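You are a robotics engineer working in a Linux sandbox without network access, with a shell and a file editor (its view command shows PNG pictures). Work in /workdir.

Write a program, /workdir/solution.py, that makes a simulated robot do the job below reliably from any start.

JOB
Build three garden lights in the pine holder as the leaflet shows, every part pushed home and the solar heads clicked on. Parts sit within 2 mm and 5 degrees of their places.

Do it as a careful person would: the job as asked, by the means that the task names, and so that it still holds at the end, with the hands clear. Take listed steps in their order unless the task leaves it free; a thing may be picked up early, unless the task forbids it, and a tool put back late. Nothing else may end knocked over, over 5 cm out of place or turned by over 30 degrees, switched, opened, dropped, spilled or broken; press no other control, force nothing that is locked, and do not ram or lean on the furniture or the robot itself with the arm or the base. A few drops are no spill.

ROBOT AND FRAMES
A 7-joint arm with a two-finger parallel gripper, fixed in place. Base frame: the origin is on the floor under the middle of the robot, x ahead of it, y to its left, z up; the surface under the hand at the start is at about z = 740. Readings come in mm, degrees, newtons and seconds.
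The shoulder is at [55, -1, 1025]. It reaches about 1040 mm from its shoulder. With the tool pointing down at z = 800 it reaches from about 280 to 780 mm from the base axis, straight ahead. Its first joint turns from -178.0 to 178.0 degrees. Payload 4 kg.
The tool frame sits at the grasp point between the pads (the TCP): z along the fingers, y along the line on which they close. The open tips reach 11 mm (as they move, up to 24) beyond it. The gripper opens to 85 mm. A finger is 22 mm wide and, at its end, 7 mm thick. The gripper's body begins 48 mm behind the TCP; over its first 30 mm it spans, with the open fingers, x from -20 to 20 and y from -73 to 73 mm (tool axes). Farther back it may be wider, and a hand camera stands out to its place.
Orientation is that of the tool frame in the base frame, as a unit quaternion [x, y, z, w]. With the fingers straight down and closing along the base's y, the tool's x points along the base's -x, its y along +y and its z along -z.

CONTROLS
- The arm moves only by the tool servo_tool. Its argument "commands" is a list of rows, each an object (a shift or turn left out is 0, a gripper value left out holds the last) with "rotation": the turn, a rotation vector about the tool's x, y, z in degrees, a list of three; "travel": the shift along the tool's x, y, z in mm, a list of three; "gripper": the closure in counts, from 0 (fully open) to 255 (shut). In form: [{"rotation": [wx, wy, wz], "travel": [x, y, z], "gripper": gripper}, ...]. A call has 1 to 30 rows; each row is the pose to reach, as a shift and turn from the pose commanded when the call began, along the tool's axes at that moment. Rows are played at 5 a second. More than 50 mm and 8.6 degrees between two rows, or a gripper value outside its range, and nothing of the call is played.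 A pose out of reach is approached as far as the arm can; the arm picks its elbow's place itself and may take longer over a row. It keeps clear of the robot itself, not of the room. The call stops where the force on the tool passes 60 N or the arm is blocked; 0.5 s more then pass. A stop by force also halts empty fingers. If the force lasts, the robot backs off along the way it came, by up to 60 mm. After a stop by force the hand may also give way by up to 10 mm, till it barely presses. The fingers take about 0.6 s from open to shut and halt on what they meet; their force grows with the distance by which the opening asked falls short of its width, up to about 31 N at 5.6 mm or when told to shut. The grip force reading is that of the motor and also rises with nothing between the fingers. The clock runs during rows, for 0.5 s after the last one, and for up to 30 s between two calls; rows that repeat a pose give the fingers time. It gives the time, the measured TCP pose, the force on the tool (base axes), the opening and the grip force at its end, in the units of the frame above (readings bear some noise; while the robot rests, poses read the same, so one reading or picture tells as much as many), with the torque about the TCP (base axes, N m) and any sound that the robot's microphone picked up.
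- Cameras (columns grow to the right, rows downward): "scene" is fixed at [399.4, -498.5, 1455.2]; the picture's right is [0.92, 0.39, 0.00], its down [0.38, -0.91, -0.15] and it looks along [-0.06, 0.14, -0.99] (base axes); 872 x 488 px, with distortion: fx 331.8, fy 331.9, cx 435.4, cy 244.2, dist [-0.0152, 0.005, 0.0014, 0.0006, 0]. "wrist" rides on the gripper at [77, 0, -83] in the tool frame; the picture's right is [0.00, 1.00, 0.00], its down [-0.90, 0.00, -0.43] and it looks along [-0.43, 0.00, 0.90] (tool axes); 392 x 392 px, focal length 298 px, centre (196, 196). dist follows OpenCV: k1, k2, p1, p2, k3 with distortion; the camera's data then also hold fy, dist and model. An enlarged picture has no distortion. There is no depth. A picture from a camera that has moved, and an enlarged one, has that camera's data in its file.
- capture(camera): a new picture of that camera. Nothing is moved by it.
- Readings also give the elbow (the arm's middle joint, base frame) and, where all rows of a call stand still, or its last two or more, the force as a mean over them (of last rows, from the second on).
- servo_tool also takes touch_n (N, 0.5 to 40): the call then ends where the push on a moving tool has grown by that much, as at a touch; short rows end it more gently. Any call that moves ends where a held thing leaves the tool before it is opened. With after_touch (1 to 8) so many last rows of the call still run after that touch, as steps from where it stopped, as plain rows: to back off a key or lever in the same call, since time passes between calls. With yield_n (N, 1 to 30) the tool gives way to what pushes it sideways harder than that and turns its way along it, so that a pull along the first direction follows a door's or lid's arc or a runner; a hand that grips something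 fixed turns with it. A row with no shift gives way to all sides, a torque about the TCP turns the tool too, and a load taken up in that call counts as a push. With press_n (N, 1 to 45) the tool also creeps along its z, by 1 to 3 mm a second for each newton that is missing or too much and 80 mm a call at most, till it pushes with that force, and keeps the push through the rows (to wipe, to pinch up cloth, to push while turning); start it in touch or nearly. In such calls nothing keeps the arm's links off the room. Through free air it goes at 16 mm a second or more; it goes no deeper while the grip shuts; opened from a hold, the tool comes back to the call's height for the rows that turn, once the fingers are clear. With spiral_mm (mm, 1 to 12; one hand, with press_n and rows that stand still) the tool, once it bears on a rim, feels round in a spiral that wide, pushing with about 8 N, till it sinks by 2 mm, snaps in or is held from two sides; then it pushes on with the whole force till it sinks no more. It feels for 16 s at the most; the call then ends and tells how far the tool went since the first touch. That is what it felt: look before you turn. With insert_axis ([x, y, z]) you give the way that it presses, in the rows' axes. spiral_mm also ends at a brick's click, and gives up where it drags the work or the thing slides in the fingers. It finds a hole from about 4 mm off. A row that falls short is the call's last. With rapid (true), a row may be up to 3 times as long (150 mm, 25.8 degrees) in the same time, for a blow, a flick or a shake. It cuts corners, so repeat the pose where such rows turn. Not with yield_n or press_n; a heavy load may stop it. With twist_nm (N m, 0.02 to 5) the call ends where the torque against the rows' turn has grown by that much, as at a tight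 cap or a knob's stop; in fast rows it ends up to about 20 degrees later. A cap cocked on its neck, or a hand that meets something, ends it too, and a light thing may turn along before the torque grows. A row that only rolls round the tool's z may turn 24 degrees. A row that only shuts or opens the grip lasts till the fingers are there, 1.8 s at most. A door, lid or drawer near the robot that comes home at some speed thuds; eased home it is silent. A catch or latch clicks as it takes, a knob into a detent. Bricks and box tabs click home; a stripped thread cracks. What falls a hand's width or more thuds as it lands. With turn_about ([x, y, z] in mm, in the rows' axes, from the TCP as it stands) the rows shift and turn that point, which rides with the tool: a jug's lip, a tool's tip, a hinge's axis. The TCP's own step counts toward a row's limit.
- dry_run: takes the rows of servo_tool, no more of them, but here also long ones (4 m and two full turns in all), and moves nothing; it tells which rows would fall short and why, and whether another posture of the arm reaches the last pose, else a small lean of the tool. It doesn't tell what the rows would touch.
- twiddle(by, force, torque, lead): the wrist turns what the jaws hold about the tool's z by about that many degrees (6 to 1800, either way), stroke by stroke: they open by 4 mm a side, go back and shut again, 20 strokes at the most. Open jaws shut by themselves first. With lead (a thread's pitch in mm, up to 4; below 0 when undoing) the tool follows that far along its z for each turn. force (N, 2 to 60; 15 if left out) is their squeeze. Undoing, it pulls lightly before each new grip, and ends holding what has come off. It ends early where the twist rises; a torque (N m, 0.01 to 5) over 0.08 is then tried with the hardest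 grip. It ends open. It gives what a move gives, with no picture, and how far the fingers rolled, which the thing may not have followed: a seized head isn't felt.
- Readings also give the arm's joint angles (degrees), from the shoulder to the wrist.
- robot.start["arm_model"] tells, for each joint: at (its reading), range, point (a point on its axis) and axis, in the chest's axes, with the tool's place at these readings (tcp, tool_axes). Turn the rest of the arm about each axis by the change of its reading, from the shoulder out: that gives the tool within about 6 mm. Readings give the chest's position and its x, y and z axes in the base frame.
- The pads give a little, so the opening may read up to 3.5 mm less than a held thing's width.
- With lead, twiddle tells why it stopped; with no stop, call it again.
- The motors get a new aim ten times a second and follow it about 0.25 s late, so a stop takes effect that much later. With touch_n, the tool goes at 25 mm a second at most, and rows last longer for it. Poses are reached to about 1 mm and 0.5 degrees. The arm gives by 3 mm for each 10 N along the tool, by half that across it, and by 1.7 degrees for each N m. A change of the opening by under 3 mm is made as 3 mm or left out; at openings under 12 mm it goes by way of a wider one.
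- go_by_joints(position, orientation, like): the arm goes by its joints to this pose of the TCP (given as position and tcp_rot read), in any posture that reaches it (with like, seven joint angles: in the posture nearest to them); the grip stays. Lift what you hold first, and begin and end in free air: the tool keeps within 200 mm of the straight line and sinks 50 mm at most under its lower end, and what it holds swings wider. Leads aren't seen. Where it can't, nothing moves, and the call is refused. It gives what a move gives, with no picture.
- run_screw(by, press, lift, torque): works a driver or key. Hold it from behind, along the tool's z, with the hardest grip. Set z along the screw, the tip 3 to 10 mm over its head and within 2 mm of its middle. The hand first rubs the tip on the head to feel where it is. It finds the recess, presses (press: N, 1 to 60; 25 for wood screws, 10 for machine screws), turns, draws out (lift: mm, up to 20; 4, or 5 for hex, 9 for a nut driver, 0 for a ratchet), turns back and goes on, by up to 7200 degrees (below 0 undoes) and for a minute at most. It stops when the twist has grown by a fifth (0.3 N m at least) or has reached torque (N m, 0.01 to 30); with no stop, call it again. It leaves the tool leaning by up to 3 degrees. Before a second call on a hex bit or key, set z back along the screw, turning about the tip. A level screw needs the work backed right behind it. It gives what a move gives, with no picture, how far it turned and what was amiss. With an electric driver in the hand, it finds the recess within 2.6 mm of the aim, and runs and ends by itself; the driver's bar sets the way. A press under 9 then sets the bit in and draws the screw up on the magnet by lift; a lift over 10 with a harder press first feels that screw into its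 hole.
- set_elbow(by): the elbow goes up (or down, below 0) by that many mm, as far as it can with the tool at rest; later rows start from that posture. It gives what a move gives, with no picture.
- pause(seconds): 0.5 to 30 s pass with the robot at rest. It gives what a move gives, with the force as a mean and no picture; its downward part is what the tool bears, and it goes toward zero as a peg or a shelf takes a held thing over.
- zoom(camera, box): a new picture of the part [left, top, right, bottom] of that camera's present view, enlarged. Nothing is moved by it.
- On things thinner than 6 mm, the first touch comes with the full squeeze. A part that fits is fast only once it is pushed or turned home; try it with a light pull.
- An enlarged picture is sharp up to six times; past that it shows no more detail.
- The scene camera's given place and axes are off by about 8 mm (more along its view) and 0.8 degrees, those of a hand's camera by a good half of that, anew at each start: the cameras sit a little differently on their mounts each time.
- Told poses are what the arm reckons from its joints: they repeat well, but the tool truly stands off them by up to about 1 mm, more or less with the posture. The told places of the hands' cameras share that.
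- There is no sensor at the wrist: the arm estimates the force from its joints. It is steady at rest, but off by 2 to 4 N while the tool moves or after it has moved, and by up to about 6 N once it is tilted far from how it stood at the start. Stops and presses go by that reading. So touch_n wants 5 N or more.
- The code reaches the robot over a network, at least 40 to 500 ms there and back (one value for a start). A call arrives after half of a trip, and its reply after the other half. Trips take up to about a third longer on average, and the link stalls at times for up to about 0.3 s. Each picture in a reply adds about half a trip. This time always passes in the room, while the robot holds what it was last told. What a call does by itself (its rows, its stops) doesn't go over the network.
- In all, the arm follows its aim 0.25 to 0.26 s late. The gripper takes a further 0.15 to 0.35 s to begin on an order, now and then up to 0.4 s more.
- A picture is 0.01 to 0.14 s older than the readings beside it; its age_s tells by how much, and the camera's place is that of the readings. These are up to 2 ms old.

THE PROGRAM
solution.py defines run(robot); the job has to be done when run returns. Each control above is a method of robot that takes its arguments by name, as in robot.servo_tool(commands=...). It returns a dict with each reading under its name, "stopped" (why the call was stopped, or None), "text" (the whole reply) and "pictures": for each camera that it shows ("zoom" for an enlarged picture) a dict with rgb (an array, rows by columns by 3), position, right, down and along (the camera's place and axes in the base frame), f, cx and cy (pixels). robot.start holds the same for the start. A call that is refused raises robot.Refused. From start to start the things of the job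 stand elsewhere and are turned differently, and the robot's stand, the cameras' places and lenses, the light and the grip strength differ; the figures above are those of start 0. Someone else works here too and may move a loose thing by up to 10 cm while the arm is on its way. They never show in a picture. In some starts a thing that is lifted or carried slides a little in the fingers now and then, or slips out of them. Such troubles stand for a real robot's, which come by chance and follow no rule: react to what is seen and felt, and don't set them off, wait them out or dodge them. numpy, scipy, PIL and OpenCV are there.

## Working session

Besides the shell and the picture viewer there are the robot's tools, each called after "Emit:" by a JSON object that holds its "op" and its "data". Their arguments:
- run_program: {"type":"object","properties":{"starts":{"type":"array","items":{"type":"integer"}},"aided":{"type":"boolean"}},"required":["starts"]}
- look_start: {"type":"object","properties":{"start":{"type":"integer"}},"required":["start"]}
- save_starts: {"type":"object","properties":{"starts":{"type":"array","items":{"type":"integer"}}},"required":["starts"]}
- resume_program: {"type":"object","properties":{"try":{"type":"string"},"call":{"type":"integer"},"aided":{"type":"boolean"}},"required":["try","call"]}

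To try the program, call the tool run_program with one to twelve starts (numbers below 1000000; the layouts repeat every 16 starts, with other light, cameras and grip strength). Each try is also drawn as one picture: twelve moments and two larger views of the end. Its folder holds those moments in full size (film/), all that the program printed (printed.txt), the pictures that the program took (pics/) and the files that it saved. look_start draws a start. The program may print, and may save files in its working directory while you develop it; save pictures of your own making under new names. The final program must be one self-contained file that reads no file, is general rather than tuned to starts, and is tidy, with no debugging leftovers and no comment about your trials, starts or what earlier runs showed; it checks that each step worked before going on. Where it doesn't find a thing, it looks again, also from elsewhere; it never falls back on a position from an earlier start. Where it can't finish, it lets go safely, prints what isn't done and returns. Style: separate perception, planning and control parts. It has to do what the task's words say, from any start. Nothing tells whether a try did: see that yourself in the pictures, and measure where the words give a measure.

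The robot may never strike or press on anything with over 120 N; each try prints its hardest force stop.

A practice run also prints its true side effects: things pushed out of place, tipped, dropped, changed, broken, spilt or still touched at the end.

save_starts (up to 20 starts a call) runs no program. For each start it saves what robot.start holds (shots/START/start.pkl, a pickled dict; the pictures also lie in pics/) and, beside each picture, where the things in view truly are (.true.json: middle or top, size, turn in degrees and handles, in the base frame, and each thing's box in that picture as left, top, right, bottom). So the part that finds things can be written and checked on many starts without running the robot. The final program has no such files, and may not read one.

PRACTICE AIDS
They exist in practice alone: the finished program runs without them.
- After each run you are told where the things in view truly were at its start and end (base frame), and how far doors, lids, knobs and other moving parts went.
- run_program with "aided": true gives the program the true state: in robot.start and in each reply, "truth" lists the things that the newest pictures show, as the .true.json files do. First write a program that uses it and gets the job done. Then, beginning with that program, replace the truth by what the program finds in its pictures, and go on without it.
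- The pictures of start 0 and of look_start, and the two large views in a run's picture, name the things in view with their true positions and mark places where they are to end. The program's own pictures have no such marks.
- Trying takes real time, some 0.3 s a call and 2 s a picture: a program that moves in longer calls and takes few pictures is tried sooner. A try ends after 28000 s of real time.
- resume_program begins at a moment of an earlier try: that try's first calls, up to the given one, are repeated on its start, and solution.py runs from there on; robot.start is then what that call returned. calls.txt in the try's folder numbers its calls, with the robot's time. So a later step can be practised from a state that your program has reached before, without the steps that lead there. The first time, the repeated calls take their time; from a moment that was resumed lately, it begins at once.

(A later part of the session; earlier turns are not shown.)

```bash
cd /workdir/dev; sed -n 400,775p src/b_perception.py
```

```text
    places = [hole for view in views for hole in holes_in(view)]
    rows = [(abs(norm(a - b) - 2 * HOLE_PITCH) + norm((a + b) / 2 - middle), (a, middle, b))
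            for a, b in combinations(places, 2) for middle in places]
    error, row = min(rows, key=lambda entry: entry[0], default=(np.inf, None))
    return np.array(row) if error < 10 else None


def standing_box(middle, yaw, size):
    return Box(Pose(np.array([*middle[:2], TABLE_Z + size[2] / 2]), rot_z(yaw)), np.array(size) / 2)


def find_leaflet(views, shoulder):
    """The standing leaflet as boxes for its sheet and its prop, found by its foot line."""
    border = []
    for view in views:
        colours = Colours(view)
        paper = shrunk(grown(colours.other & (colours.light > 0.8), 2), 2)
        paper &= grown(shrunk(paper, 9), 20)
        border.append(view.on_level(pixels_of(paper & grown(colours.table, 2)), TABLE_Z))
    points = np.vstack(border) - shoulder
    if len(points) < 200:
        return []
    lines = []
    for yaw in bearing(np.median(points, axis=0)) + np.arange(-60, 60, 0.5):
        votes, bins = np.histogram(points @ heading(yaw), np.arange(400, 1200, 4.0))
        votes = votes[1:] + votes[:-1]
        lines.append((votes.max(), yaw, bins[votes.argmax() + 1]))
    votes, yaw, distance = max(lines)
    if votes < 200:
        return []
    back, along = heading(yaw), heading(yaw + 90)
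    places = np.sort(points[np.abs(points @ back - distance) < 6] @ along)
    first = np.argmax(np.searchsorted(places, places + LEAFLET_WIDTH) - np.arange(len(places)))
    foot = shoulder + distance * back + (places[first] + LEAFLET_WIDTH / 2) * along
    foot[2] = TABLE_Z
    slope = rot_z(yaw) @ rot_y(LEAFLET_LEAN)
    half = np.array([4, LEAFLET_WIDTH / 2 + 8, LEAFLET_HEIGHT / 2 + 4])
    return [Box(Pose(foot + slope[:, 2] * LEAFLET_HEIGHT / 2, slope), half),
            standing_box(foot + 135 * back, yaw, (130, LEAFLET_WIDTH + 16, 120))]


class TableMap:
    """The table from above, put together from wide views with their hidden pixels."""
    CELL, EXTENT = 4.0, 1100

    def __init__(self, views, hidden):
        steps = np.arange(-self.EXTENT, self.EXTENT, self.CELL)
        self.grid = np.stack(np.meshgrid(steps, steps, [TABLE_Z + 16]), axis=-1)[:, :, 0]
        seen, wood, table = np.zeros((3,) + self.grid.shape[:2])
        for view, mask in zip(views, hidden):
            colours, pixels = Colours(view), view.project(self.grid)
            shown = view.shows(pixels) & ~view.lookup(mask, pixels)
            seen += shown
            wood += shown & view.lookup(colours.wood & colours.within, pixels)
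            table += shown & view.lookup(colours.table, pixels)
        self.wood, self.table = wood > 0.5 * seen, table > 0

    def trays(self):
        """The low wooden things, the parts board and the dish block, as boxes."""
        boxes = []
        for cells in blobs(grown(shrunk(grown(self.wood, 1), 3), 2), 250):
            places = (cells * self.CELL - self.EXTENT).astype(np.float32)
            middle, size, yaw = cv2.minAreaRect(places)
            height = BOARD_HEIGHT if min(size) > 100 else DISH_BLOCK_HEIGHT
            boxes.append(standing_box(middle, yaw, (*np.add(size, self.CELL), height)))
        return boxes

    def inner_places(self):
        """Places on the table that lie well away from its edges."""
        inner = shrunk(ndimage.binary_fill_holes(grown(self.table, 3)), 110 / self.CELL)
        return self.grid[::6, ::6][inner[::6, ::6]] * LEVEL


# ---- Calibrating the hand camera ------------------------------------------------------

def pad_outline(eye):
    """The edges of the open fingertips that stand out against the background (tool frame)."""
    gap, tip = FULL_OPENING / 2, tip_reach(FULL_OPENING)
    edges = (((10, gap + 1, tip - 2.3), (10, gap + 6, tip - 2.3)), ((5, gap, tip), (-5, gap, tip)),
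             ((-PAD_HALF_WIDTH, gap, tip - 7), (-PAD_HALF_WIDTH, gap, tip - 27)))
    points, normals = [], []
    for side, (first, last) in product((-1, 1), edges):
        line = np.linspace(first, last, 8) * (1, side, 1)
        normal = unit(np.cross(line[-1] - line[0], line[0] - eye))
        outwards = np.sign(normal @ (line[0] - (0, side * (gap + 4), tip - 15)))
        points += list(line)
        normals += [outwards * normal] * len(line)
    return Outline(np.array(points), np.array(normals), np.zeros(len(points)))


def calibrate(pictures, holes):
    """The camera's mount and the holes, from pictures of the holder with the fingers open.

    The holes, seen from many sides, give the camera's turn; the fingertips, which are the
    same in every picture, give its place.
    """
    sightings = []
    for picture in pictures:
        view = View(picture)
        for place in holes_in(view):
            gaps = norm(holes - place, axis=1)
            if gaps.min() < 25:
                sightings.append((picture, gaps.argmin(), view.project(place)))
    if len(sightings) < 10:
        return None

    def row(values):
        return values[6:9] + np.outer([-1, 0, 1], HOLE_PITCH * heading(values[9]))

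    def misses(values, pad_pixels=None):
        gaps = [(View(picture, values[:6]).project(row(values)[index]) - pixel) / 0.4
                for picture, index, pixel in sightings]
        gaps += [values[:3] / 5, values[3:6] / 0.5, [(values[8] - HOLDER_TOP) / 1.0]]
        if pad_pixels is not None:
            shifts = View(steady, values[:6]).project(pads.points) - pad_pixels
            gaps.append(np.sum(shifts * across, axis=1) * sureness / 0.6)
        return np.concatenate(gaps)

    values = np.array([0.0] * 6 + [*holes.mean(axis=0), bearing(holes[2] - holes[0])])
    values = least_squares(misses, values, loss="soft_l1").x
    steady = dict(pictures[0], position=CAMERA.p, **dict(zip(CAMERA_AXES, CAMERA.R.T)),
                  rgb=np.median([picture["rgb"] for picture in pictures], axis=0))
    for window in (3.0, 1.5, 0.8):
        view = View(steady, values[:6])
        pads = pad_outline(view.pose.p)
        offsets, sureness = Matcher(view, np.zeros(3)).offsets(pads, window)
        across = pads.in_picture(view)[1]
        found = view.project(pads.points + offsets[:, None] * pads.normals)
        values = least_squares(misses, values, loss="soft_l1", args=(found,)).x
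    return values[:6], row(values)


# ---- The bench as it is known, and looking at it --------------------------------------

LAID_OUT, TOPPLED, PROPPED = range(3)       # ever wider guesses at how loose parts rest


class Light:
    """A hole of the holder with the parts that have been fitted there."""

    def __init__(self, hole, parts=()):
        self.hole, self.parts = hole, list(parts)

    @property
    def needs(self):
        return STEPS[len(self.parts)] if len(self.parts) < len(STEPS) else None

    def seat(self):
        """The next part as it will sit when it is home."""
        x, y, _ = self.parts[-1].waist if self.parts else self.hole
        return Part(self.needs, np.array([x, y, self.hole[2] + self.needs.seat]), UP)


class Bench:
    """The holder with its lights, the furniture and the loose parts."""

    def __init__(self, holes):
        self.lights = [Light(hole) for hole in holes]
        self.yaw = bearing(holes[2] - holes[0])
        self.holder = standing_box(holes[1], self.yaw, HOLDER_SIZE)
        self.brackets = standing_box(holes[1], self.yaw, BRACKETS_SIZE)
        self.leaflet, self.trays, self.loose = [], [], []
        self.missed = []        # parts as they were thought to lie when a grasp came to nothing
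        self.places = np.zeros((0, 3))
        self.table_blueness = 0.0

    @property
    def furniture(self):
        return [self.holder, self.brackets] + self.leaflet

    @property
    def fitted(self):
        return [part for light in self.lights for part in light.parts]

    @property
    def parts(self):
        return self.loose + self.fitted

    def ahead(self, shape):
        """The bench as it will be when the turn of a shape has come."""
        bench = copy(self)
        bench.lights = [Light(light.hole, light.parts) for light in self.lights]
        for light in bench.lights:
            while len(light.parts) < STEPS.index(shape):
                light.parts.append(light.seat())
        return bench

    def distance_to_lights(self, place):
        return min(norm((place - light.hole)[:2]) for light in self.lights)

    def hidden_in(self, view):
        """The pixels that show the fingers, the furniture or the lights."""
        lumps = [box.corners() for box in self.furniture] + view.picture["fingers"]
        lumps += [lump for part in self.fitted for lump in part_lumps(part)]
        return view.cover(lumps, 3)

    def map_out(self, views, shoulder):
        self.leaflet = find_leaflet(views, shoulder) or self.leaflet
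        table = TableMap(views, [self.hidden_in(view) for view in views])
        self.trays, self.places = table.trays(), table.inner_places()
        self.table_blueness = np.median([Colours(view).table_blueness for view in views])

    def note(self, part):
        """Enter a loose part in place of whatever was thought to be there."""
        self.forget(part)
        self.loose.append(part)

    def forget(self, part):
        self.loose = [other for other in self.loose if not other.is_at(part)]

    def unexplained(self, view):
        """The pixels of a wide view that may show parts which are not known yet."""
        colours = Colours(view)
        trays = view.cover([tray.corners() for tray in self.trays])
        known = view.cover([lump for part in self.loose for lump in part_lumps(part)], 4)
        known |= grown(self.hidden_in(view), 2)
        known |= grown(trays, 5) & ~shrunk(trays, 5) & (colours.light > 0.45)
        return (colours.other | colours.glassy) & shrunk(colours.within, 3) & ~known

    def lacking(self, parts):
        """The shapes of which there are too few among some parts for all the lights."""
        shapes = [part.shape for part in parts]
        return [shape for shape in STEPS if shapes.count(shape) < len(self.lights)]

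    def ways_to_rest(self, place, shapes, manner):
        """Shape, tilt and level of parts that rest near a place in some manner."""
        def tilts(shape):
            return {LAID_OUT: {0} & set(shape.rests), TOPPLED: shape.rests,
                    PROPPED: range(10, 91 if shape.reversible else 171, 10)}[manner]

        trays = [tray for tray in self.trays if tray.margin(place) > -60]
        levels = [tray.top for tray in trays]
        if all(tray.margin(place) < 35 for tray in trays):
            levels.append(TABLE_Z)
        ways = [(shape, tilt, level) for shape, level in product(shapes, levels)
                for tilt in tilts(shape)]
        if TABLE_Z + BOARD_HEIGHT in levels:
            ways += [(shape, 90, TABLE_Z + CRADLE_HEIGHT - SPIKE.radius) for shape in shapes
                     if shape is SPIKE or shape is STEM and manner == TOPPLED]
        return ways

    def has_room_for(self, part, level):
        """Whether a part can be resting on that level where it is."""
        on_tray = any(tray.margin(part.middle) > 0 for tray in self.trays)
        return ((part.is_propped or (level > TABLE_Z) == on_tray)
                and not any(map(part.is_at, self.loose)))

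    def doubt(self, part):
        """What counts against a match: an odd tilt, and grasps that missed just such a one."""
        misses = sum(other.shape is part.shape and norm(other.middle - part.middle) < 6
                     and abs(other.tilt - part.tilt) < 10 for other in self.missed)
        return 0.1 * part.is_propped + 0.08 * (part.tilt > 135) + 0.06 * min(misses, 2)


def identify(bench, view, place, shapes, manner):
    """The best match for a loose part of one of the shapes at about a place in a close view."""
    matcher = Matcher(view, place, bench.hidden_in(view))
    best = Match(None, 0.0)
    for shape, tilt, level in bench.ways_to_rest(place, shapes, manner):
        yaws = np.arange(0, 360, 5 if shape.length > 90 else 10) if tilt % 180 else [0]
        guesses = [resting(shape, tilt, yaw, level) for yaw in yaws]
        height = (guesses[0].middle[2] + guesses[0].waist[2]) / 2
        shift = view.on_level(view.project(place), height) * LEVEL
        for match in matcher.fits([guess.moved(shift) for guess in guesses], (33, 33, 0),
                                  ASLANT if manner == PROPPED else AT_REST,
                                  6 if manner == TOPPLED else 2):
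            if match.quality > 0.3 and bench.has_room_for(match.part, level):
                quality = (match.quality - bench.doubt(match.part)
                           + matcher.colour_bonus(match.part, bench.table_blueness))
                best = replace(match, quality=quality) if quality > best.quality else best
    return best


class Eyes:
    """The hand camera. It looks from wherever the arm stands."""
    SURE, LIKELY = 0.58, 0.48

    def __init__(self, robot, arm):
        self.robot, self.arm = robot, arm
        self.lens = robot.start["pictures"]["wrist"]
        self.mount = np.zeros(6)

    def _view(self, picture, in_tool=False):
        """The view of a picture, placed by the tool's reading or in the tool's own frame."""
        tool = Pose(self.arm.pose.p, View(picture).pose.R @ CAMERA.R.T)
        return View(self._mounted(picture, ORIGIN if in_tool else tool), self.mount)

    def _mounted(self, picture, tool):
        return dict(picture, position=tool.apply(CAMERA.p),
                    fingers=finger_lumps(tool, self.arm.opening),
                    **dict(zip(CAMERA_AXES, (tool.R @ CAMERA.R).T)))

    def wide(self):
        self.arm.settle()
        return self._view(self.robot.capture(camera="wrist")["pictures"]["wrist"])

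    def close_up(self, place, reach, in_tool=False):
        """An enlarged view that reaches so far round a place."""
        self.arm.settle()
        view = View(self._mounted(self.lens, ORIGIN if in_tool else self.arm.pose), self.mount)
        side = int(np.clip(2 * reach * view.scale(place), view.size[0] / 6, view.size.min()))
        left, top = np.clip(view.project(place) - side / 2, 0, view.size - side).astype(int)
        box = [int(left), int(top), int(left + side), int(top + side)]
        return self._view(self.robot.zoom(camera="wrist", box=box)["pictures"]["zoom"], in_tool)

    def scan(self, bench, view, manner):
        """Enter the new parts in the present wide view. Gives the doubtful close views and places."""
        left, doubtful = bench.unexplained(view), []
        scale = float(view.scale(view.on_level(view.centre, TABLE_Z + 30)))
        window = disc(min(32 * scale, 60)).astype(np.float32)
        for _ in range(16):
            area = cv2.filter2D(left.astype(np.float32), -1, window,
                                borderType=cv2.BORDER_CONSTANT) / scale ** 2
            _, most, _, pixel = cv2.minMaxLoc(cv2.GaussianBlur(area, (0, 0), 6 * scale))
            if most < 200:
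                break
            place = view.on_level(np.array(pixel), TABLE_Z + 30)
            close = self.close_up(place, 85)
            match = identify(bench, close, place, bench.lacking(bench.fitted), manner)
            if match.quality > self.SURE:
                bench.note(match.part)
                left &= ~view.cover(part_lumps(match.part), 4)
            else:
                doubtful.append((close, place))
                left &= cv2.circle(np.ones(left.shape, np.uint8), pixel, int(30 * scale), 0, -1) > 0
        return doubtful

    def puzzle_out(self, bench, doubtful):
        """Enter the missing parts that doubtful views show, however they lie; the surest first."""
        matches = []
        for manner, needed in ((TOPPLED, self.SURE), (PROPPED, self.LIKELY)):
            matches += [identify(bench, view, place, bench.lacking(bench.parts), manner)
                        for view, place in doubtful
                        if all(norm((place - part.middle)[:2]) > 25 for part in bench.loose)]
            for match in sorted(matches, key=lambda match: -match.quality):
                if (match.quality > needed and match.part.shape in bench.lacking(bench.parts)
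                        and all(norm(match.part.middle - part.middle) > 35 for part in bench.loose)):
                    bench.note(match.part)

    def locate(self, part):
        """A loose part again, if it is still close to its place; else None."""
        view = self.close_up(part.middle, max(part.shape.length / 2, part.shape.radius) + 25)
        matcher = Matcher(view, part.middle, view.cover(view.picture["fingers"], 3))
        turns = (-6, -3, 0, 3, 6) if 5 < part.tilt < 175 else (0,)
        match = matcher.fits([part.turned(turn * UP) for turn in turns], (4, 4, 0),
                             ASLANT if part.is_propped else AT_REST)[0]
        return match.part if match.quality > 0.4 else None

    def find_near(self, bench, part):
        """A part of the same shape near the place of one that has been lost, or None."""
        view, best = self.close_up(part.middle, 85), Match(None, 0.0)
        for manner in (TOPPLED, PROPPED):
            if best.quality < self.SURE:
                best = max(best, identify(bench, view, part.middle, [part.shape], manner),
                           key=lambda match: match.quality)
        return best.part if best.quality > self.LIKELY else None

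    def in_hand(self, held):
        """The held part as it now sits in the fingers or None, and the view (tool frame)."""
        view = self.close_up(held.at(0.6 * held.shape.length), 55, in_tool=True)
        matcher = Matcher(view, held.waist, view.cover(view.picture["fingers"], 3))
        lifted = replace(held.shape, rims=held.shape.rims + held.shape.lifted_rims)
        match = matcher.follow_slide(replace(held, shape=lifted))
        return replace(match.part, shape=held.shape) if match.quality > 0.35 else None, view

    def on_light(self, light):
        """The part that a light needs next, if it is on it, home or not; else None."""
        seat = light.seat()
        shape = seat.shape
        view = self.close_up(seat.waist + 5 * UP, 55)
        matcher = Matcher(view, seat.waist, view.cover(view.picture["fingers"], 3),
                          above=seat.foot[2] + shape.buried)
        sway = 0.5 + 0.008 * (seat.waist[2] - light.hole[2])
        guesses = [seat.moved(lift * UP) for lift in np.arange(0, shape.overlap + 2, 2.0)]
        match = matcher.fits(guesses, (5.5, 5.5, 0), (sway, sway, 3, 0.3, 0.3, 0.3))[0]
        return match.part if match.quality > 0.45 else None
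```

```bash
cd /workdir/dev; cat src/c_planning.py
```

```text
# ======================================================================================
# Planning: reach, clearance, routes and grasps
# ======================================================================================

class Kinematics:
    """The arm with its elbow up, which leaves six joints and a closed solution."""
    FLIP = np.diag([-1.0, -1.0, 1.0])
    SPARE = np.array([5.0, 5.0, 0.0, 3.0, 5.0, 5.0, 12.0])
    SWING = np.array([55.0, 50.0, 50.0, 60.0, 90.0, 80.0, 120.0])       # the most in one go
    BENT = 15.0             # a wrist bent by less than this is nearly straight

    def __init__(self, start):
        model = start["arm_model"]
        points = np.array(model["point"])
        self.shoulder = np.array([*points[0, :2], points[1, 2]]) + start["chest position"]
        self.upper = norm(points[3] - points[1])
        self.fore = norm(points[5] - points[3])
        self.hand = norm(model["tcp"] - points[5])
        self.limits = np.array(model["range"])[:, 1] - self.SPARE
        self.longest = self.upper + self.fore - 7.0

    def wrist(self, pose):
        return pose.p - self.hand * pose.R[:, 2]

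    def elbow(self, joints):
        return self.shoulder + rot_z(joints[0]) @ rot_y(joints[1]) @ UP * self.upper

    def forward(self, joints):
        forearm = rot_z(joints[0]) @ rot_y(joints[1]) @ rot_z(-joints[2]) @ rot_y(joints[3])
        axes = forearm @ rot_z(-joints[4]) @ rot_y(joints[5]) @ rot_z(-joints[6]) @ self.FLIP
        return Pose(self.elbow(joints) + self.fore * forearm[:, 2] + self.hand * axes[:, 2], axes)

    def nearest_joints(self, pose):
        """Joint angles for a pose, in range or not."""
        arm = self.wrist(pose) - self.shoulder
        cosine = (arm @ arm - self.upper ** 2 - self.fore ** 2) / (2 * self.upper * self.fore)
        bend = acos(min(1.0, max(-1.0, cosine)))
        pitch = (atan2(hypot(arm[0], arm[1]), arm[2])
                 - atan2(self.fore * sin(bend), self.upper + self.fore * cos(bend)))
        rest = (rot_z(bearing(arm)) @ rot_y(degrees(pitch + bend))).T @ pose.R @ self.FLIP
        roll = wrap(bearing(rest[:, 2]), 180.0)
        rest = rot_z(-roll) @ rest
        nod = degrees(atan2(rest[0, 2], rest[2, 2]))
        spin = bearing((rot_y(-nod) @ rest)[:, 0])
        return np.array([bearing(arm), degrees(pitch), 0.0, degrees(bend), -roll, nod, -spin])

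    def joints(self, pose):
        """Joint angles for a pose, or None if it is out of reach."""
        if norm(self.wrist(pose) - self.shoulder) > self.longest + 0.5:
            return None
        joints = self.nearest_joints(pose)
        return joints if np.all(np.abs(joints) <= self.limits) else None

    def drawn_in(self, pose):
        """The pose, shifted level towards the shoulder if it lies too far out."""
        arm = self.wrist(pose) - self.shoulder
        excess = hypot(arm[0], arm[1]) - sqrt(max(self.longest ** 2 - arm[2] ** 2, 0.0))
        return pose.moved(-max(excess, 0.0) * heading(bearing(arm)))

    def swings(self, first, last):
        """Postures on the way to another, in swings that can also be followed by rows.

        The pose does not fix the roll of a straight wrist. So the wrist bends through only
        while it is rolled level, and rolls in short swings while it is nearly straight.
        """
        stops = [first, last]
        if first[5] * last[5] < 0:
            for nod in self.BENT * np.sign([last[5], first[5]]):
                share = np.clip((nod - first[5]) / (last[5] - first[5]), 0, 1)
                *arm, roll, _, spin = first + share * (last - first)
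                stops.insert(1, np.clip([*arm, 0.0, nod, roll + spin], -self.limits, self.limits))
        postures = []
        for a, b in zip(stops, stops[1:]):
            count = max(np.max(np.abs(b - a) / self.SWING),
                        abs(b[4] - a[4]) / (2 * max(min(abs(a[5]), abs(b[5])), self.BENT)))
            postures += list(np.linspace(a, b, int(count) + 2)[1:])
        return postures


class Obstacles:
    """The table with the boxes and round parts on it, for telling clearances."""

    def __init__(self, boxes, parts):
        self.boxes = list(boxes)
        self.middles = np.array([part.middle for part in parts]).reshape(-1, 3)
        self.axes = np.array([part.axis for part in parts]).reshape(-1, 3)
        self.radii = np.array([part.shape.radius for part in parts])
        self.halves = np.array([part.shape.length / 2 for part in parts])

    def clearance(self, spheres):
        """The least gap between the spheres and the things on the table."""
        points, gaps = spheres[:, :3], np.full(len(spheres), 500.0)
        for box in self.boxes:
            beyond = np.abs((points - box.pose.p) @ box.pose.R) - box.half
            gaps = np.minimum(gaps, self._distance(beyond))
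        if len(self.radii):
            offsets = points[:, None] - self.middles
            along = np.einsum("ijk,jk->ij", offsets, self.axes)
            across = np.sqrt(np.abs(np.einsum("ijk,ijk->ij", offsets, offsets) - along ** 2))
            beyond = np.stack([across - self.radii, np.abs(along) - self.halves], axis=-1)
            gaps = np.minimum(gaps, self._distance(beyond).min(axis=1))
        return float((gaps - spheres[:, 3]).min())

    @staticmethod
    def _distance(beyond):
        return norm(np.maximum(beyond, 0.0), axis=-1) + np.minimum(beyond.max(axis=-1), 0.0)


class Body:
    """What moves with the tool: the hand at an opening and the part that it holds."""

    def __init__(self, kinematics, opening, held=None):
        self.kinematics = kinematics
        self.spheres = hand_spheres(round(opening))
        if held is not None:
            ends = held.rings(10)
            skin = np.concatenate([ends, (ends[1:] + ends[:-1]) / 2]).reshape(-1, 3)
            self.spheres = np.vstack([self.spheres, np.column_stack([skin, np.ones(len(skin))])])

    def has_room_for(self, held):
        """Whether a part between the fingers stays clear of the rest of the hand."""
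        return Obstacles([], [held]).clearance(self.spheres[self.spheres[:, 3] > 1]) > 1

    def clearance(self, joints, obstacles):
        """The least gap to anything. The table's height is sure, so its gap counts more."""
        pose = self.kinematics.forward(joints)
        forearm = np.linspace(self.kinematics.wrist(pose), self.kinematics.elbow(joints), 8)
        spheres = np.block([[pose.apply(self.spheres[:, :3]), self.spheres[:, 3:]],
                            [forearm, np.full((8, 1), 46.0)]])
        over_table = spheres[:, 2] - spheres[:, 3] - TABLE_Z
        over_table *= np.where(spheres[:, 3] > 1, 1.0, 10.0)
        return min(obstacles.clearance(spheres), over_table.min())

    def cost(self, poses, obstacles):
        """How awkward the worst of some poses is; infinite if one is out of reach or too tight."""
        worst = 0.0
        for pose in poses:
            joints = self.kinematics.joints(pose)
            gap = -1.0 if joints is None else self.clearance(joints, obstacles)
            if gap < 2.5:
                return np.inf
            bend, roll, nod, spin = np.abs(joints[3:])
            worst = max(worst, max(22 - gap, 0) ** 2 / 6 + max(30 - bend, bend - 138, 0)
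                        + max(roll - 50, 0) + max(nod - 105, 0) + max(15 - nod, 0) * (1 + roll / 40)
                        + 0.04 * spin + max(spin - 125, 0))
        return worst


class Route:
    """A way by the joints from a posture through some poses, with the gaps along it."""
    STEP = np.array([1.2, 1.2, 2.0, 1.5, 3.0, 2.5, 6.0])

    def __init__(self, posture, stops, body, obstacles):
        kinematics = body.kinematics
        self.stops, self.postures = stops, [posture]
        for stop in stops:
            joints = kinematics.nearest_joints(kinematics.drawn_in(stop))
            joints = np.clip(joints, -kinematics.limits - 2, kinematics.limits + 2)
            if stop is not stops[-1]:
                joints[5] = np.copysign(max(abs(joints[5]), kinematics.BENT), joints[5])
            self.postures += kinematics.swings(self.postures[-1], joints)
        self.gaps = np.array([
            body.clearance(joints, obstacles) for a, b in zip(self.postures, self.postures[1:])
            for joints in np.linspace(a, b, int(np.max(np.abs(b - a) / self.STEP)) + 2)])
        self.risk = np.exp(-self.gaps / 3).sum()

    def keeps(self, gap):
        """Whether it keeps so far from everything, or about as far as its ends do."""
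        return self.gaps.min() >= min(self.gaps[0], self.gaps[-1], gap) - 2.0


def plan_route(posture, goal, body, obstacles):
    """The postures along a clear way to a pose, or None.

    The lowest clear way up, across and down is taken. Failing that, the highest one is bent
    here and there for as long as that helps.
    """
    start = body.kinematics.forward(posture)
    low, high = sorted((start.p[2], goal.p[2]))
    for height in np.arange(low, max(high, 1130) + 36, 35):
        tops = [end.moved((height - end.p[2]) * UP) for end in (start, goal) if height > end.p[2]]
        route = Route(posture, tops + [goal], body, obstacles)
        if route.keeps(25):
            return route.postures[1:]
    stops = [start.towards(tops[0], 0.3), *tops, goal.towards(tops[1], 0.3), goal]
    route, dice = Route(posture, stops, body, obstacles), np.random.default_rng(0)
    for index in [0, 1, 2, 3] * 40:
        if route.keeps(15):
            break
        stops = list(route.stops)
        stops[index] = Pose(stops[index].p + dice.normal(0, 20, 3),
                            rotation(dice.normal(0, 7, 3)) @ stops[index].R)
        route = min(route, Route(posture, stops, body, obstacles), key=lambda way: way.risk)
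    return route.postures[1:] if route.keeps(5) else None


@dataclass(frozen=True, eq=False)
class Hold:
    """A pose of the tool with a part between the fingers."""
    cost: float
    pose: Pose
    part: Part
    opening: float = FULL_OPENING       # with which the fingers come down round it

    @property
    def held(self):
        """The part in the tool frame."""
        return self.part.carried_by(self.pose.inverse())


def pad_point(part, axes, opening):
    """Where on the pads a part's waist is to sit (tool frame), for a tool with these axes.

    The fingers keep off what the part rests on, or would rest on if it is a head laid flat.
    """
    drop = (part.lowest - part.waist[2]) * UP
    if part.shape is HEAD:
        drop = max(part.foot, part.top, key=lambda end: end @ axes[:, 2]) - part.waist
    down = unit(drop) @ axes
    room = norm(drop) - 2.5 - abs(down[1]) * (opening / 2 + 7)

    def deepest(x):
        return (room - abs(down[0]) * PAD_HALF_WIDTH + down[0] * x) / max(down[2], 0.01)

    if part.shape is SPIKE and part.grip == 0:
        x, depth = 5.0 * np.sign(part.axis @ axes[:, 0]), 8.5
    else:
        x, depth = np.clip(14 * down[0], -5.5, 5.5) if deepest(0.0) < 13 else 0.0, 13.0
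    depth = min(depth, deepest(x))
    return np.array([x, 0.0, tip_reach(part.width - 2) - depth]) if depth > 4 else None


def pose_with(held, part, closing):
    """The tool pose that puts a held part in a place, with the fingers closing along a line."""
    def frame(axis, side):
        side = unit(side - (side @ axis) * axis)
        return np.column_stack([np.cross(side, axis), side, axis])

    axes = frame(part.axis, closing) @ frame(held.axis, Y).T
    return Pose(part.foot - axes @ held.foot, axes)


def pose_for(held, part, yaw):
    """The same, with the fingers level and the camera's side towards yaw."""
    return pose_with(held, part, heading(yaw - 90))


def yaw_of(pose):
    return bearing(pose.R[:, 1]) + 90


class Planner:
    """Chooses how to grip a part and how to set it in its place."""
    HOVER = 80.0
    CLOSE = 110.0           # within this of a light, the light is in the hand's way
    DEAD_END = 1000.0       # the cost of laying a part so that it cannot go straight on
    YAWS = np.arange(0, 360, 15)

    def __init__(self, kinematics, bench):
        self.kinematics, self.bench = kinematics, bench

    def obstacles(self, without=()):
        parts = [part for part in self.bench.parts if not any(map(part.is_at, without))]
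        return Obstacles(self.bench.furniture + self.bench.trays, parts)

    def over(self, pose, height=HOVER):
        return self.kinematics.drawn_in(pose.moved(height * UP))

    def way_up(self, pose):
        return [pose, self.over(pose, self.HOVER / 2), self.over(pose)]

    def grasps(self, part, without=(), snug=False, for_fitting=False):
        """The ways to take a part, the easiest first. Snug ones leave the fingers little room."""
        if 4 < part.tilt < 176:
            yaws = bearing(part.axis) + np.array([0, 180])
            choices = product(yaws, range(-60, 61, 3), (0, -10, 10, -20, 20))
        else:
            choices = product(self.YAWS, range(-42, 50, 7), (0,))
        obstacles = self.obstacles([part, *without])
        parts = [each for each in part.by_each_grip() if not (for_fitting and each.grip)]
        holds = []
        for part, (yaw, lean, roll) in product(parts, choices):
            opening = part.width + 9 if snug else part.shape.free_opening
            axes = rotation(roll * part.axis) @ tool_axes(yaw, lean)
            point = pad_point(part, axes, opening)
            if point is None:
                continue
            hold = Hold(0.3 * abs(lean) + 0.004 * lean ** 2 + 4 * abs(roll) + 15 * part.grip,
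                        Pose(part.waist - axes @ point, axes), part, opening)
            body = Body(self.kinematics, opening)
            if body.has_room_for(hold.held):
                cost = hold.cost + body.cost(self.way_up(hold.pose), obstacles)
                holds.append(replace(hold, cost=cost))
        return sorted((hold for hold in holds if hold.cost < np.inf), key=lambda hold: hold.cost)

    def seating_pose(self, held, light, yaw):
        """Where to let go of a held part: at home, or as deep as the fingers can follow it."""
        pose = pose_for(held, light.seat(), yaw)
        pads = hand_spheres(round(held.shape.width))
        lowest = pose.apply(pads[pads[:, 3] == 0, :3])[:, 2].min()
        return pose.moved(max(light.hole[2] + 4 - lowest, 0.0) * UP)

    def seating(self, held, light, yaws=YAWS, without=()):
        """The easiest way to set a held part on a light; its cost is infinite if none works."""
        panel_unseen = held.shape is HEAD and held.tilt < 142
        if held.shape is not light.needs or held.grip or panel_unseen:
            return Hold(np.inf, None, held)
        body = Body(self.kinematics, held.shape.free_opening)
        obstacles = self.obstacles([*light.parts[-1:], *without])
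        holds = []
        for yaw in yaws:
            pose = self.seating_pose(held, light, yaw)
            cost = body.cost([pose, pose.moved(self.HOVER * UP)], obstacles)
            lean = angle_between(pose.R[:, 2], -UP)
            holds.append(Hold(cost + 0.004 * lean ** 2, pose, held.carried_by(pose)))
        return min(holds, key=lambda hold: hold.cost)

    def direct_grasp(self, part, light, without=(), snug=False):
        """The easiest grasp from which a part can go straight onto a light, or None."""
        if part.shape is HEAD and part.is_lying:
            return None
        best, seatings = Hold(np.inf, None, part), {}
        for grasp in self.grasps(part, without, snug, for_fitting=True):
            if grasp.cost > best.cost:
                break
            key = tuple(grasp.held.axis.round(2))
            if key not in seatings:
                seatings[key] = self.seating(grasp.held, light, without=[part, *without]).cost
            if grasp.cost + seatings[key] < best.cost:
                best = replace(grasp, cost=grasp.cost + seatings[key])
        return best if best.cost < np.inf else None

    def cost_of_using(self, part, light, without):
        """The cost of fitting a part or, failing that, of taking it to turn it nearer upright."""
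        direct = self.direct_grasp(part, light, without)
        if direct is not None:
            return direct.cost
        return self.DEAD_END + min((grasp.cost + 3 * max(135 - grasp.held.tilt, 0)
                                    for grasp in self.grasps(part, without)), default=np.inf)

    def free_places(self, without=()):
        """A few places on the table that have room round them and are easy to reach."""
        obstacles = self.obstacles(without)

        def drawback(place):
            room = obstacles.clearance(np.array([[*place[:2], TABLE_Z + 10, 0.0]]))
            return 0.3 * abs(norm((place - self.kinematics.shoulder)[:2]) - 560) - min(room, 130)

        places = []
        for place in sorted(self.bench.places, key=drawback)[:60]:
            if all(norm(place - other) > 70 for other in places):
                places.append(place)
        return places[:6]

    def set_downs(self, held, tilt, places, without=()):
        """The ways to lay a held part on the table at a tilt, the easiest first."""
        body = Body(self.kinematics, held.shape.free_opening)
        obstacles = self.obstacles(without)
        holds = []
        for place, yaw, flip in product(places, self.YAWS, (0, 180) if tilt % 180 else (0,)):
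            part = resting(held.shape, tilt, yaw, TABLE_Z).moved(place)
            pose = pose_for(held, part, yaw + flip)
            room = obstacles.clearance(np.array([[*part.middle, held.shape.length / 2 + 20]]))
            lean = angle_between(pose.R[:, 2], -UP)
            if lean < 68 and room > 10:
                cost = 0.004 * lean ** 2 + 3 * max(lean - 50, 0)
                holds.append(Hold(cost + body.cost(self.way_up(pose), obstacles), pose, part))
        return sorted((hold for hold in holds if hold.cost < np.inf), key=lambda hold: hold.cost)

    def lay_overs(self, shape, light, without=()):
        """A function that tells where best to lay a held part, to be taken anew for a light."""
        later = Planner(self.kinematics, self.bench.ahead(shape))
        light = later.bench.lights[self.bench.lights.index(light)]
        places = later.free_places(without)
        tilts = [tilt for tilt in shape.rests if tilt > 0 or shape is not REFLECTOR]
        outlooks = {}

        def outlook(part):
            key = (*part.foot.round(), *part.axis.round(2))
            if key not in outlooks:
                outlooks[key] = later.cost_of_using(part, light, without)
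            return outlooks[key]

        def lay_over(held):
            best = Hold(np.inf, None, held)
            for tilt in tilts:
                for hold in self.set_downs(held, tilt, places, without)[:40:3]:
                    if hold.cost < best.cost - 30 and hold.cost + outlook(hold.part) < best.cost:
                        best = replace(hold, cost=hold.cost + outlook(hold.part))
            return best

        return lay_over

    def roundabout_grasp(self, part, light, snug=False):
        """The grasp that is best for laying a part over for a light, or None."""
        lay_over = self.lay_overs(part.shape, light, [part])
        best, tried = Hold(np.inf, None, part), set()
        for grasp in self.grasps(part, snug=snug):
            key = (grasp.part.grip, *(grasp.held.axis * 6).round())
            if key not in tried and grasp.cost < best.cost - 40:
                tried.add(key)
                cost = grasp.cost + lay_over(grasp.held).cost
                best = replace(grasp, cost=cost) if cost < best.cost else best
        return best if best.cost < np.inf else None

    def in_the_way(self, part):
        """The loose parts that leave no grasp on another; as few of the nearest as need go."""
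        near = sorted((other for other in self.bench.loose if not other.is_at(part)),
                      key=lambda other: -norm(other.middle - part.middle))[-5:]
        if not self.grasps(part, near, snug=True):
            return []
        for other in list(near):
            fewer = [each for each in near if each is not other]
            if self.grasps(part, fewer, snug=True):
                near = fewer
        return near

    def will_be_hemmed_in(self, part):
        """Whether the lights will leave no good grasp on a part by the time that it is needed."""
        later = Planner(self.kinematics, self.bench.ahead(part.shape))
        return (self.bench.distance_to_lights(part.middle) < self.CLOSE
                and all(grasp.cost > 70 for grasp in later.grasps(part)))

    def options(self, light):
        """Lists of grasps that lead on with a light, from the plainest to the last resort."""
        parts = [part for part in self.bench.loose if part.shape is light.needs]
        yield [self.roundabout_grasp(part, light) for part in self.bench.loose
               if part not in parts and self.will_be_hemmed_in(part)]
        for snug in (False, True):
            yield [self.direct_grasp(part, light, snug=snug) for part in parts]
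            yield [self.roundabout_grasp(part, light, snug) for part in parts]
        blocking = [other for part in parts for other in self.in_the_way(part)]
        for snug in (False, True):
            yield [self.roundabout_grasp(part, light, snug) for part in blocking]

    def next_grasp(self, light):
        """What to take next for a light, or None. Parts close to the lights go first."""
        def rank(grasp):
            return min(self.bench.distance_to_lights(grasp.part.middle), self.CLOSE), grasp.cost

        for grasps in self.options(light):
            if any(grasps):
                return min(filter(None, grasps), key=rank)
        return None

    def next_light(self):
        """Of the lights that are least far on, the one farthest from the parts that they need."""
        def rank(light):
            places = [part.middle for part in self.bench.loose if part.shape is light.needs]
            return len(light.parts), -sum(norm(light.hole - place) for place in places)

        return min(self.bench.lights, key=rank)
```

```bash
cd /workdir/dev; cat src/d_control.py src/e_job.py
```

```text
# ======================================================================================
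# Control: the arm and the gripper
# ======================================================================================

class Setback(Exception):
    """A step did not work out. It may be tried again after a new look."""


class Arm:
    """Plays poses as servo rows and keeps track of the pose that was last commanded."""
    MOST_ROWS = 30
    TOUCH = 7.0
    GIVE = 0.3              # mm for each newton
    SWIVEL = np.array([0.8, 0, 1, 0, 0, 0, 0])      # moves the elbow aside, but hardly the hand

    def __init__(self, robot, kinematics):
        self.robot, self.kinematics = robot, kinematics
        self.reading = robot.start
        self.commanded = self.pose
        self.snapped = False
        self.still = True

    @property
    def pose(self):
        return Pose(np.array(self.reading["position"], float),
                    Rotation.from_quat(self.reading["tcp_rot"]).as_matrix())

    @property
    def joints(self):
        return np.array(self.reading["joint angles"], float)

    @property
    def opening(self):
        return self.reading["opening"]

    @property
    def force(self):
        return np.array(self.reading.get("mean force", self.reading["ft_force"]), float)

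    def _note(self, reading, aim):
        """Take in a reply. Tells whether the call ran to its end."""
        self.reading, self.still = reading, False
        self.snapped |= "snap" in str(reading.get("heard"))
        whole = not reading["stopped"] and "out of reach" not in reading["text"]
        self.commanded = aim if whole else self.pose
        return whole

    def play(self, poses, opening=None, **options):
        """One servo call with a row for each pose. Tells whether it ran to its end."""
        rows = []
        for pose in poses:
            shift, turn = self.commanded.step_to(pose)
            rows.append({"travel": shift.tolist(), "rotation": turn.tolist()})
            if opening is not None:
                rows[-1]["gripper"] = round(255 * (1 - min(opening / FULL_OPENING, 1.0)))
        try:
            return self._note(self.robot.servo_tool(commands=rows, **options), poses[-1])
        except self.robot.Refused as refusal:
            raise Setback("a move was refused") from refusal

    def follow(self, route, step=35.0, **options):
        """Go along a route through free air, easing in and out."""
        route = [self.commanded] + list(route)
        lengths = [max(norm(shift) / step, norm(turn) / 7.0, 1e-6)
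                   for shift, turn in (a.step_to(b) for a, b in zip(route, route[1:]))]
        marks = np.concatenate([[0.0], np.cumsum(lengths)])
        count = int(marks[-1]) + 3
        pace = np.minimum(np.minimum(np.arange(count), np.arange(count)[::-1]) + 1, 3)
        places = np.interp(np.cumsum(pace) / pace.sum() * marks[-1], marks, range(len(route)))
        poses = [route[int(at)].towards(route[int(at) + 1], at % 1) for at in places[:-1]]
        poses += [route[-1]] * 2
        for first in range(0, len(poses), self.MOST_ROWS):
            if not self.play(poses[first:first + self.MOST_ROWS], **options):
                return False
        self.commanded = self.commanded.towards(self.pose, 0.5)
        return True

    def swing(self, joints):
        """Go to a posture by the joints. If that is refused, try with the elbow a little aside
        of it, and lastly go the same way by rows."""
        way = [self.kinematics.forward(stop) for stop in np.linspace(self.joints, joints, 12)[1:]]
        pose = way[-1]
        for aside in (0, -12, -24):
            try:
                reading = self.robot.go_by_joints(
                    position=pose.p.tolist(), like=(joints + aside * self.SWIVEL).tolist(),
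                    orientation=Rotation.from_matrix(pose.R).as_quat().tolist())
            except self.robot.Refused:
                continue
            return self._note(reading, pose)
        return self.follow(way)

    def take(self, route):
        """Swing through some postures. Gives up, and tells so, where the wrist goes astray."""
        for joints in route:
            if not self.swing(joints):
                raise Setback("the arm was stopped on its way")
            if joints is not route[-1] and abs(self.joints[4] - joints[4]) > 35:
                return False
        return True

    def settle(self):
        """Let the arm come to rest, so that its reading holds for the next pictures."""
        if not self.still:
            self._note(self.robot.pause(seconds=0.5), self.commanded)
            self.still = True

    def align(self, pose, within):
        """Creep down onto a pose that is close by, taking out the sideways error on the way."""
        for share in (0.45, 0.55, 1, 1, 1, 1):
            self.settle()
            stage = pose.moved((1 - share) * (self.pose.p[2] - pose.p[2]) * UP)
            shift, turn = self.pose.step_to(stage)
            miss = pose.p - self.pose.p
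            if norm(miss[:2]) < within and abs(miss[2]) < 1.2 and norm(turn) < 0.6:
                break
            aim = Pose(self.commanded.apply(shift), self.commanded.R @ rotation(turn))
            self.play(subdivide([self.commanded, aim], 4, 3) + [aim])

    def lower(self, depth, step):
        """Go straight down until something is touched. Tells whether the way was free."""
        step = max(step, depth / (self.MOST_ROWS - 2))
        poses = subdivide([self.commanded, self.commanded.moved(-depth * UP)], step, 5)
        return self.play(poses + poses[-1:], touch_n=self.TOUCH)

    def press(self, line, floor, force, rest):
        """Push down a plumb line until it snaps, the force is up by so much or at the floor."""
        snapped = self.snapped
        for _ in range(14):
            missing = force - (self.force[2] - rest)
            if missing < 1 or self.pose.p[2] < floor or self.snapped != snapped:
                break
            shift = 0.8 * (line - self.pose.p) * LEVEL - min(0.5 + self.GIVE * missing, 3.5) * UP
            aim = self.commanded.moved(shift)
            if not self.play([self.commanded.towards(aim, 0.5), aim, aim]):
                break
        self.play([Pose(self.pose.p, self.commanded.R)] * 2)

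    def set_opening(self, opening):
        self.play([self.commanded] * 3, opening=opening)


# ======================================================================================
# The job
# ======================================================================================

class Builder:
    """Works through the leaflet: each kind of part goes onto all lights before the next."""
    LOOKOUTS = ((540, 30), (560, 40), (430, 15))     # distance from the shoulder, lean
    LOOKOUT_HEIGHT = 1170.0
    GAP = 9.0               # between a held part and what it goes on, while lining up
    HOME = 1.0              # a part that stands no higher than this over its seat is home
    PUSHES = (30, 36, 42)
    TRIES = 14              # for each part, the looks after setbacks counted in

    def __init__(self, robot):
        self.robot = robot
        self.kinematics = Kinematics(robot.start)
        self.arm = Arm(robot, self.kinematics)
        self.eyes = Eyes(robot, self.arm)
        self.bench = self.planner = self.bearings = None
        self.held = None

    # ---- Moving about ----

    def lookout(self, direction, distance, lean):
        x, y, _ = self.kinematics.shoulder + distance * heading(direction)
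        return Pose(np.array([x, y, self.LOOKOUT_HEIGHT]), tool_axes(direction, lean))

    def direction_of(self, place):
        return bearing(place - self.kinematics.shoulder)

    def travel(self, goal, opening=None):
        """Go to a pose by a clear route, and there change the opening if one is given."""
        obstacles = self.planner.obstacles() if self.planner else Obstacles([], [])
        body = Body(self.kinematics, max(self.arm.opening, opening or 0), self.held)
        for _ in range(4):
            route = plan_route(self.arm.joints, goal, body, obstacles)
            if route is None:
                raise Setback("there is no clear way")
            if self.arm.take(route):
                break
        else:
            raise Setback("the wrist does not turn as planned")
        if opening is not None and abs(opening - self.arm.opening) > 3:
            self.arm.set_opening(opening)

    def rise(self, height):
        if not self.arm.follow([self.kinematics.drawn_in(self.arm.commanded.moved(height * UP))],
                               step=20):
            raise Setback("the arm could not rise")

    # ---- Looking round ----

    def sweep(self, distance, lean):
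        """Stop at lookouts all along the table and give the view from each."""
        directions = np.linspace(self.bearings[0] + 12, self.bearings[1] - 12, 5)
        if self.direction_of(self.arm.pose.p) > directions[2]:
            directions = directions[::-1]
        for direction in directions:
            self.travel(self.lookout(direction, distance, lean), FULL_OPENING)
            yield self.eyes.wide()

    def find_bench(self):
        """Find the table and the holder, and calibrate the hand camera on the holder."""
        shoulder = self.kinematics.shoulder
        scene = self.robot.capture(camera="scene")["pictures"]["scene"]
        self.bearings = table_bearings(View(scene), shoulder)
        if self.bearings is None:
            self.bearings = bearing(scene["position"] - shoulder) + np.array([-60, 60])
        ready = self.lookout(self.direction_of(self.arm.pose.p), 480, 15)
        self.arm.swing(self.kinematics.nearest_joints(ready))
        views = []
        for distance, lean in self.LOOKOUTS:
            views += self.sweep(distance, lean)
            holes = find_holder(views)
            if holes is not None:
                break
        else:
            raise Setback("the holder was not found")
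        pictures = [view.picture for view in views]
        for yaw, lean in ((-90, 0), (0, 25), (90, 0)):
            axes = tool_axes(bearing(holes[1] - shoulder) + yaw, lean)
            self.travel(Pose(holes[1] - axes @ CAMERA.apply(280 * UP), axes))
            pictures.append(self.eyes.wide().picture)
        calibration = calibrate(pictures, holes)
        if calibration is None:
            raise Setback("the holder's holes were not seen well enough")
        self.eyes.mount, holes = calibration
        self.bench = Bench(holes)
        self.bench.map_out([View(view.picture, self.eyes.mount) for view in views], shoulder)
        self.planner = Planner(self.kinematics, self.bench)

    def survey(self, manner):
        """Find all loose parts afresh, from further lookouts while some are missing."""
        self.travel(self.lookout(self.direction_of(self.arm.pose.p), *self.LOOKOUTS[0]))
        self.bench.loose = []
        for distance, lean in self.LOOKOUTS:
            views, doubtful = [], []
            for view in self.sweep(distance, lean):
                views.append(view)
                doubtful += self.eyes.scan(self.bench, view, manner)
            self.eyes.puzzle_out(self.bench, doubtful)
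            if not self.bench.lacking(self.bench.parts):
                return
            self.bench.map_out(views, self.kinematics.shoulder)

    def look_round(self, place):
        """Find the loose parts near a place afresh, and all of them if one is then missing."""
        self.travel(self.lookout(self.direction_of(place), *self.LOOKOUTS[0]), FULL_OPENING)
        self.bench.loose = [part for part in self.bench.loose
                            if norm((part.middle - place)[:2]) > 150]
        self.eyes.puzzle_out(self.bench, self.eyes.scan(self.bench, self.eyes.wide(), TOPPLED))
        if self.bench.lacking(self.bench.parts):
            self.survey(TOPPLED)

    # ---- Taking a part ----

    def approach(self, light):
        """Go over the part that is to be taken next, and give the grasp as seen from there."""
        for _ in range(4):
            grasp = self.planner.next_grasp(light)
            if grasp is None:
                raise Setback(f"no {light.needs.name} can be taken")
            self.travel(self.planner.over(grasp.pose), grasp.opening)
            self.bench.forget(grasp.part)
            part = self.eyes.locate(grasp.part)
            if part is None or norm(part.waist - grasp.part.waist) > 3:
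                part = self.eyes.find_near(self.bench, grasp.part)
            if part is None:
                break
            self.bench.note(part)
            if norm(part.waist - grasp.part.waist) < 3 and part.axis @ grasp.part.axis > 0.99:
                pose = pose_with(grasp.held, part, grasp.pose.R[:, 1])
                return replace(grasp, pose=pose, part=part)
        raise Setback(f"the {grasp.part.shape.name} is not where it was")

    def fetch(self, light):
        """Take a part for a light and lift it."""
        grasp = self.approach(light)
        shape = grasp.part.shape
        self.bench.missed.append(grasp.part)
        self.arm.follow([grasp.pose.moved(45 * UP)])
        self.arm.align(grasp.pose.moved(40 * UP), within=1.5)
        if not self.arm.lower(40, 5):
            raise Setback(f"the fingers met something beside the {shape.name}")
        self.arm.align(grasp.pose, within=0.9)
        seen = self.eyes.locate(grasp.part)
        if seen is None or norm(seen.waist - grasp.part.waist) > 4.5:
            raise Setback(f"the {shape.name} is not between the fingers")
        held = grasp.part.carried_by(self.arm.pose.inverse())
        self.arm.set_opening(0)
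        if abs(self.arm.opening - held.width) > 6:
            self.arm.set_opening(grasp.opening)
            raise Setback(f"the fingers did not close on the {shape.name}")
        self.held = held
        self.bench.missed.pop()
        self.bench.forget(grasp.part)
        self.rise(self.planner.HOVER)

    def is_holding(self):
        return self.held is not None and self.arm.opening > 8

    def check_hold(self):
        if not self.is_holding():
            raise Setback(f"the {self.held.shape.name} is not in the fingers")

    def look_at_held(self):
        """Measure how the part sits in the fingers now. Gives the view if it was made out."""
        self.check_hold()
        seen, view = self.eyes.in_hand(self.held)
        self.held = seen or self.held
        return view if seen else None

    # ---- Fitting a part ----

    def squaring_yaw(self, view):
        """A yaw at which the stripes of the held head run across the holder, as in the leaflet."""
        upright = pose_for(self.held, Part(HEAD, ORIGIN.p, UP), 0)
        return self.bench.yaw + 90 - bearing(upright.R @ stripe_direction(view, self.held))

    def choose_seating(self, light):
        """How to set the held part on a light."""
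        view = self.look_at_held()
        if self.held.shape is HEAD and view is not None:
            yaw = self.squaring_yaw(view)
            return self.planner.seating(self.held, light, (yaw, yaw + 180))
        return self.planner.seating(self.held, light)

    def insert(self, light, yaw):
        """Line the held part up over a light and lower it. Tells whether it has gone in."""
        seat = light.seat()
        shape = seat.shape
        start = seat.moved((shape.overlap + self.GAP) * UP)
        self.travel(pose_for(self.held, start.moved(12 * UP), yaw))
        for nudge in [0 * X] * 2 + [heading(yaw + 60 * i) for i in (0, 3, 1, 4, 2, 5)]:
            view = self.look_at_held()
            if view is None:
                break
            if shape is HEAD:
                yaw += np.clip(wrap(self.squaring_yaw(view) - yaw, 180), -15, 15)
            self.arm.align(pose_for(self.held, start.moved(shape.play * nudge), yaw),
                           within=min(shape.play / 3, 0.9))
            line, rest = self.arm.pose.p, self.arm.force[2]
            home = self.planner.seating_pose(self.held, light, yaw).p[2]
            self.arm.lower(line[2] - home - 0.6 * shape.tight, 2.0)
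            if self.arm.pose.p[2] - home < shape.caught:
                if shape.tight:
                    self.arm.press(line, home - 2, 26, rest)
                return True
            self.rise(line[2] - self.arm.commanded.p[2])
        return False

    def let_go(self):
        self.arm.set_opening(self.held.shape.free_opening)
        self.held = None
        self.rise(self.planner.HOVER)

    def lay_over(self, light):
        """Lay the held part on the table so that it can be taken in a better way."""
        hold = self.planner.lay_overs(self.held.shape, light)(self.held)
        if hold.cost == np.inf:
            raise Setback(f"there is no place to lay the {self.held.shape.name} down")
        self.travel(self.planner.over(hold.pose))
        self.look_at_held()
        pose = pose_for(self.held, hold.part, yaw_of(hold.pose))
        self.arm.follow([pose.moved(15 * UP)])
        self.arm.lower(15, 1.5)
        self.bench.note(hold.part)
        self.let_go()

    def fingertips_on(self, light):
        """The next part of a light as if held under the fingertips, and the yaw to push it at."""
        opening, height = light.needs.shoulder
        tips = Part(light.needs, (tip_reach(opening) + height) * UP, -UP)
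        return tips, yaw_of(self.planner.seating(tips, light).pose)

    def push_home(self, light, part, force):
        """Push a part down on its light with the fingertips. Tells how proud it then feels."""
        tips, yaw = self.fingertips_on(light)
        touching = pose_for(tips, replace(part, axis=UP), yaw)
        home = pose_for(tips, light.seat(), yaw).p[2]
        self.bench.note(part)
        self.travel(touching.moved(45 * UP), part.shape.shoulder[0])
        self.bench.forget(part)
        self.arm.follow([touching.moved(20 * UP)])
        self.arm.align(touching.moved(self.GAP * UP), within=0.9)
        line, rest = self.arm.pose.p, self.arm.force[2]
        self.arm.lower(self.GAP + 3, 1.5)
        self.arm.press(line, home - 3, force, rest)
        proud = self.arm.pose.p[2] - home
        self.rise(self.planner.HOVER - 15)
        self.arm.set_opening(FULL_OPENING)
        return proud

    def finish(self, light, part):
        """See that the part on a light is home, pushing it if need be, and enter it as done."""
        seat, felt = light.seat(), np.inf
        shape = seat.shape
        for force in self.PUSHES + (None,):
            if part is None:
                raise Setback(f"the {shape.name} is not on the light")
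            seen = part.foot[2] - seat.foot[2]
            clicked = shape is not HEAD or self.arm.snapped or force is None
            if min(seen, felt) < (self.HOME if shape.tight else 4) and clicked:
                sight = part.waist - self.arm.pose.apply(CAMERA.p)
                part = part.moved(-seen * sight / min(sight[2], -0.7 * norm(sight)))
                light.parts.append(seat if shape is SPIKE else part)
                return
            if force is not None:
                felt = self.push_home(light, part, force if shape.tight else force / 3)
                part = self.eyes.on_light(light)
        raise Setback(f"the {shape.name} does not go home")

    def inspect(self, light):
        """Look at a light from close by for the part that it needs next."""
        tips, yaw = self.fingertips_on(light)
        lift = light.needs.overlap + 60
        self.travel(pose_for(tips, light.seat(), yaw).moved(lift * UP), FULL_OPENING)
        return self.eyes.on_light(light)

    def add_part(self, light):
        """Fetch a part and fit it on a light, or lay it where it can be taken better."""
        if self.held is None:
            self.fetch(light)
        seating = self.choose_seating(light)
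        self.arm.snapped = False
        if seating.cost == np.inf:
            self.lay_over(light)
        elif self.insert(light, yaw_of(seating.pose)):
            self.let_go()
            self.finish(light, self.eyes.on_light(light))
        else:
            self.lay_over(light)
            if light.parts:
                light.parts.pop()
                self.finish(light, self.inspect(light))

    # ---- The whole job ----

    def advance(self):
        if self.bench is None:
            self.find_bench()
            self.survey(LAID_OUT)
        else:
            self.add_part(self.planner.next_light())

    def recover(self):
        """After a setback, see what the hand holds, what is on a light by it and how things lie."""
        self.arm.settle()
        if self.bench is None or self.is_holding():
            return
        self.held, place = None, self.arm.pose.p
        self.rise(np.clip(1100 - place[2], 1, self.planner.HOVER))
        for light in self.bench.lights:
            if light.needs is not None and norm((place - light.hole)[:2]) < 45:
                part = self.inspect(light)
                if part is not None:
                    return self.finish(light, part)
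        self.look_round(place)

    def withdraw(self):
        """Put down whatever is still held and take the hand clear of the work."""
        self.arm.settle()
        if self.is_holding():
            self.lay_over(self.planner.next_light())
        self.travel(self.lookout(self.direction_of(self.arm.pose.p), *self.LOOKOUTS[-1]),
                    FULL_OPENING)

    def undone(self):
        """A line for each part that is not on its light yet."""
        counts = [len(light.parts) for light in self.bench.lights] if self.bench else [0] * 3
        return [f"the {shape.name} of light {number}"
                for number, count in enumerate(counts, 1) for shape in STEPS[count:]]

    def attempt(self, step):
        """Take a step. Tells whether it worked."""
        try:
            step()
        except Setback as setback:
            print(f"Setback: {setback}.")
            return False
        return True

    def build(self):
        tries, worked = Counter(), True
        while self.undone() and tries[len(self.undone())] < self.TRIES:
            tries[len(self.undone())] += 1
            worked = self.attempt(self.advance if worked else self.recover)
        if not any(self.attempt(self.withdraw) for _ in range(3)):
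            print("Not done: the hand is not clear of the work.")
        print(f"Not done: {', '.join(self.undone())}." if self.undone() else "The lights are built.")


def run(robot):
    Builder(robot).build()
```

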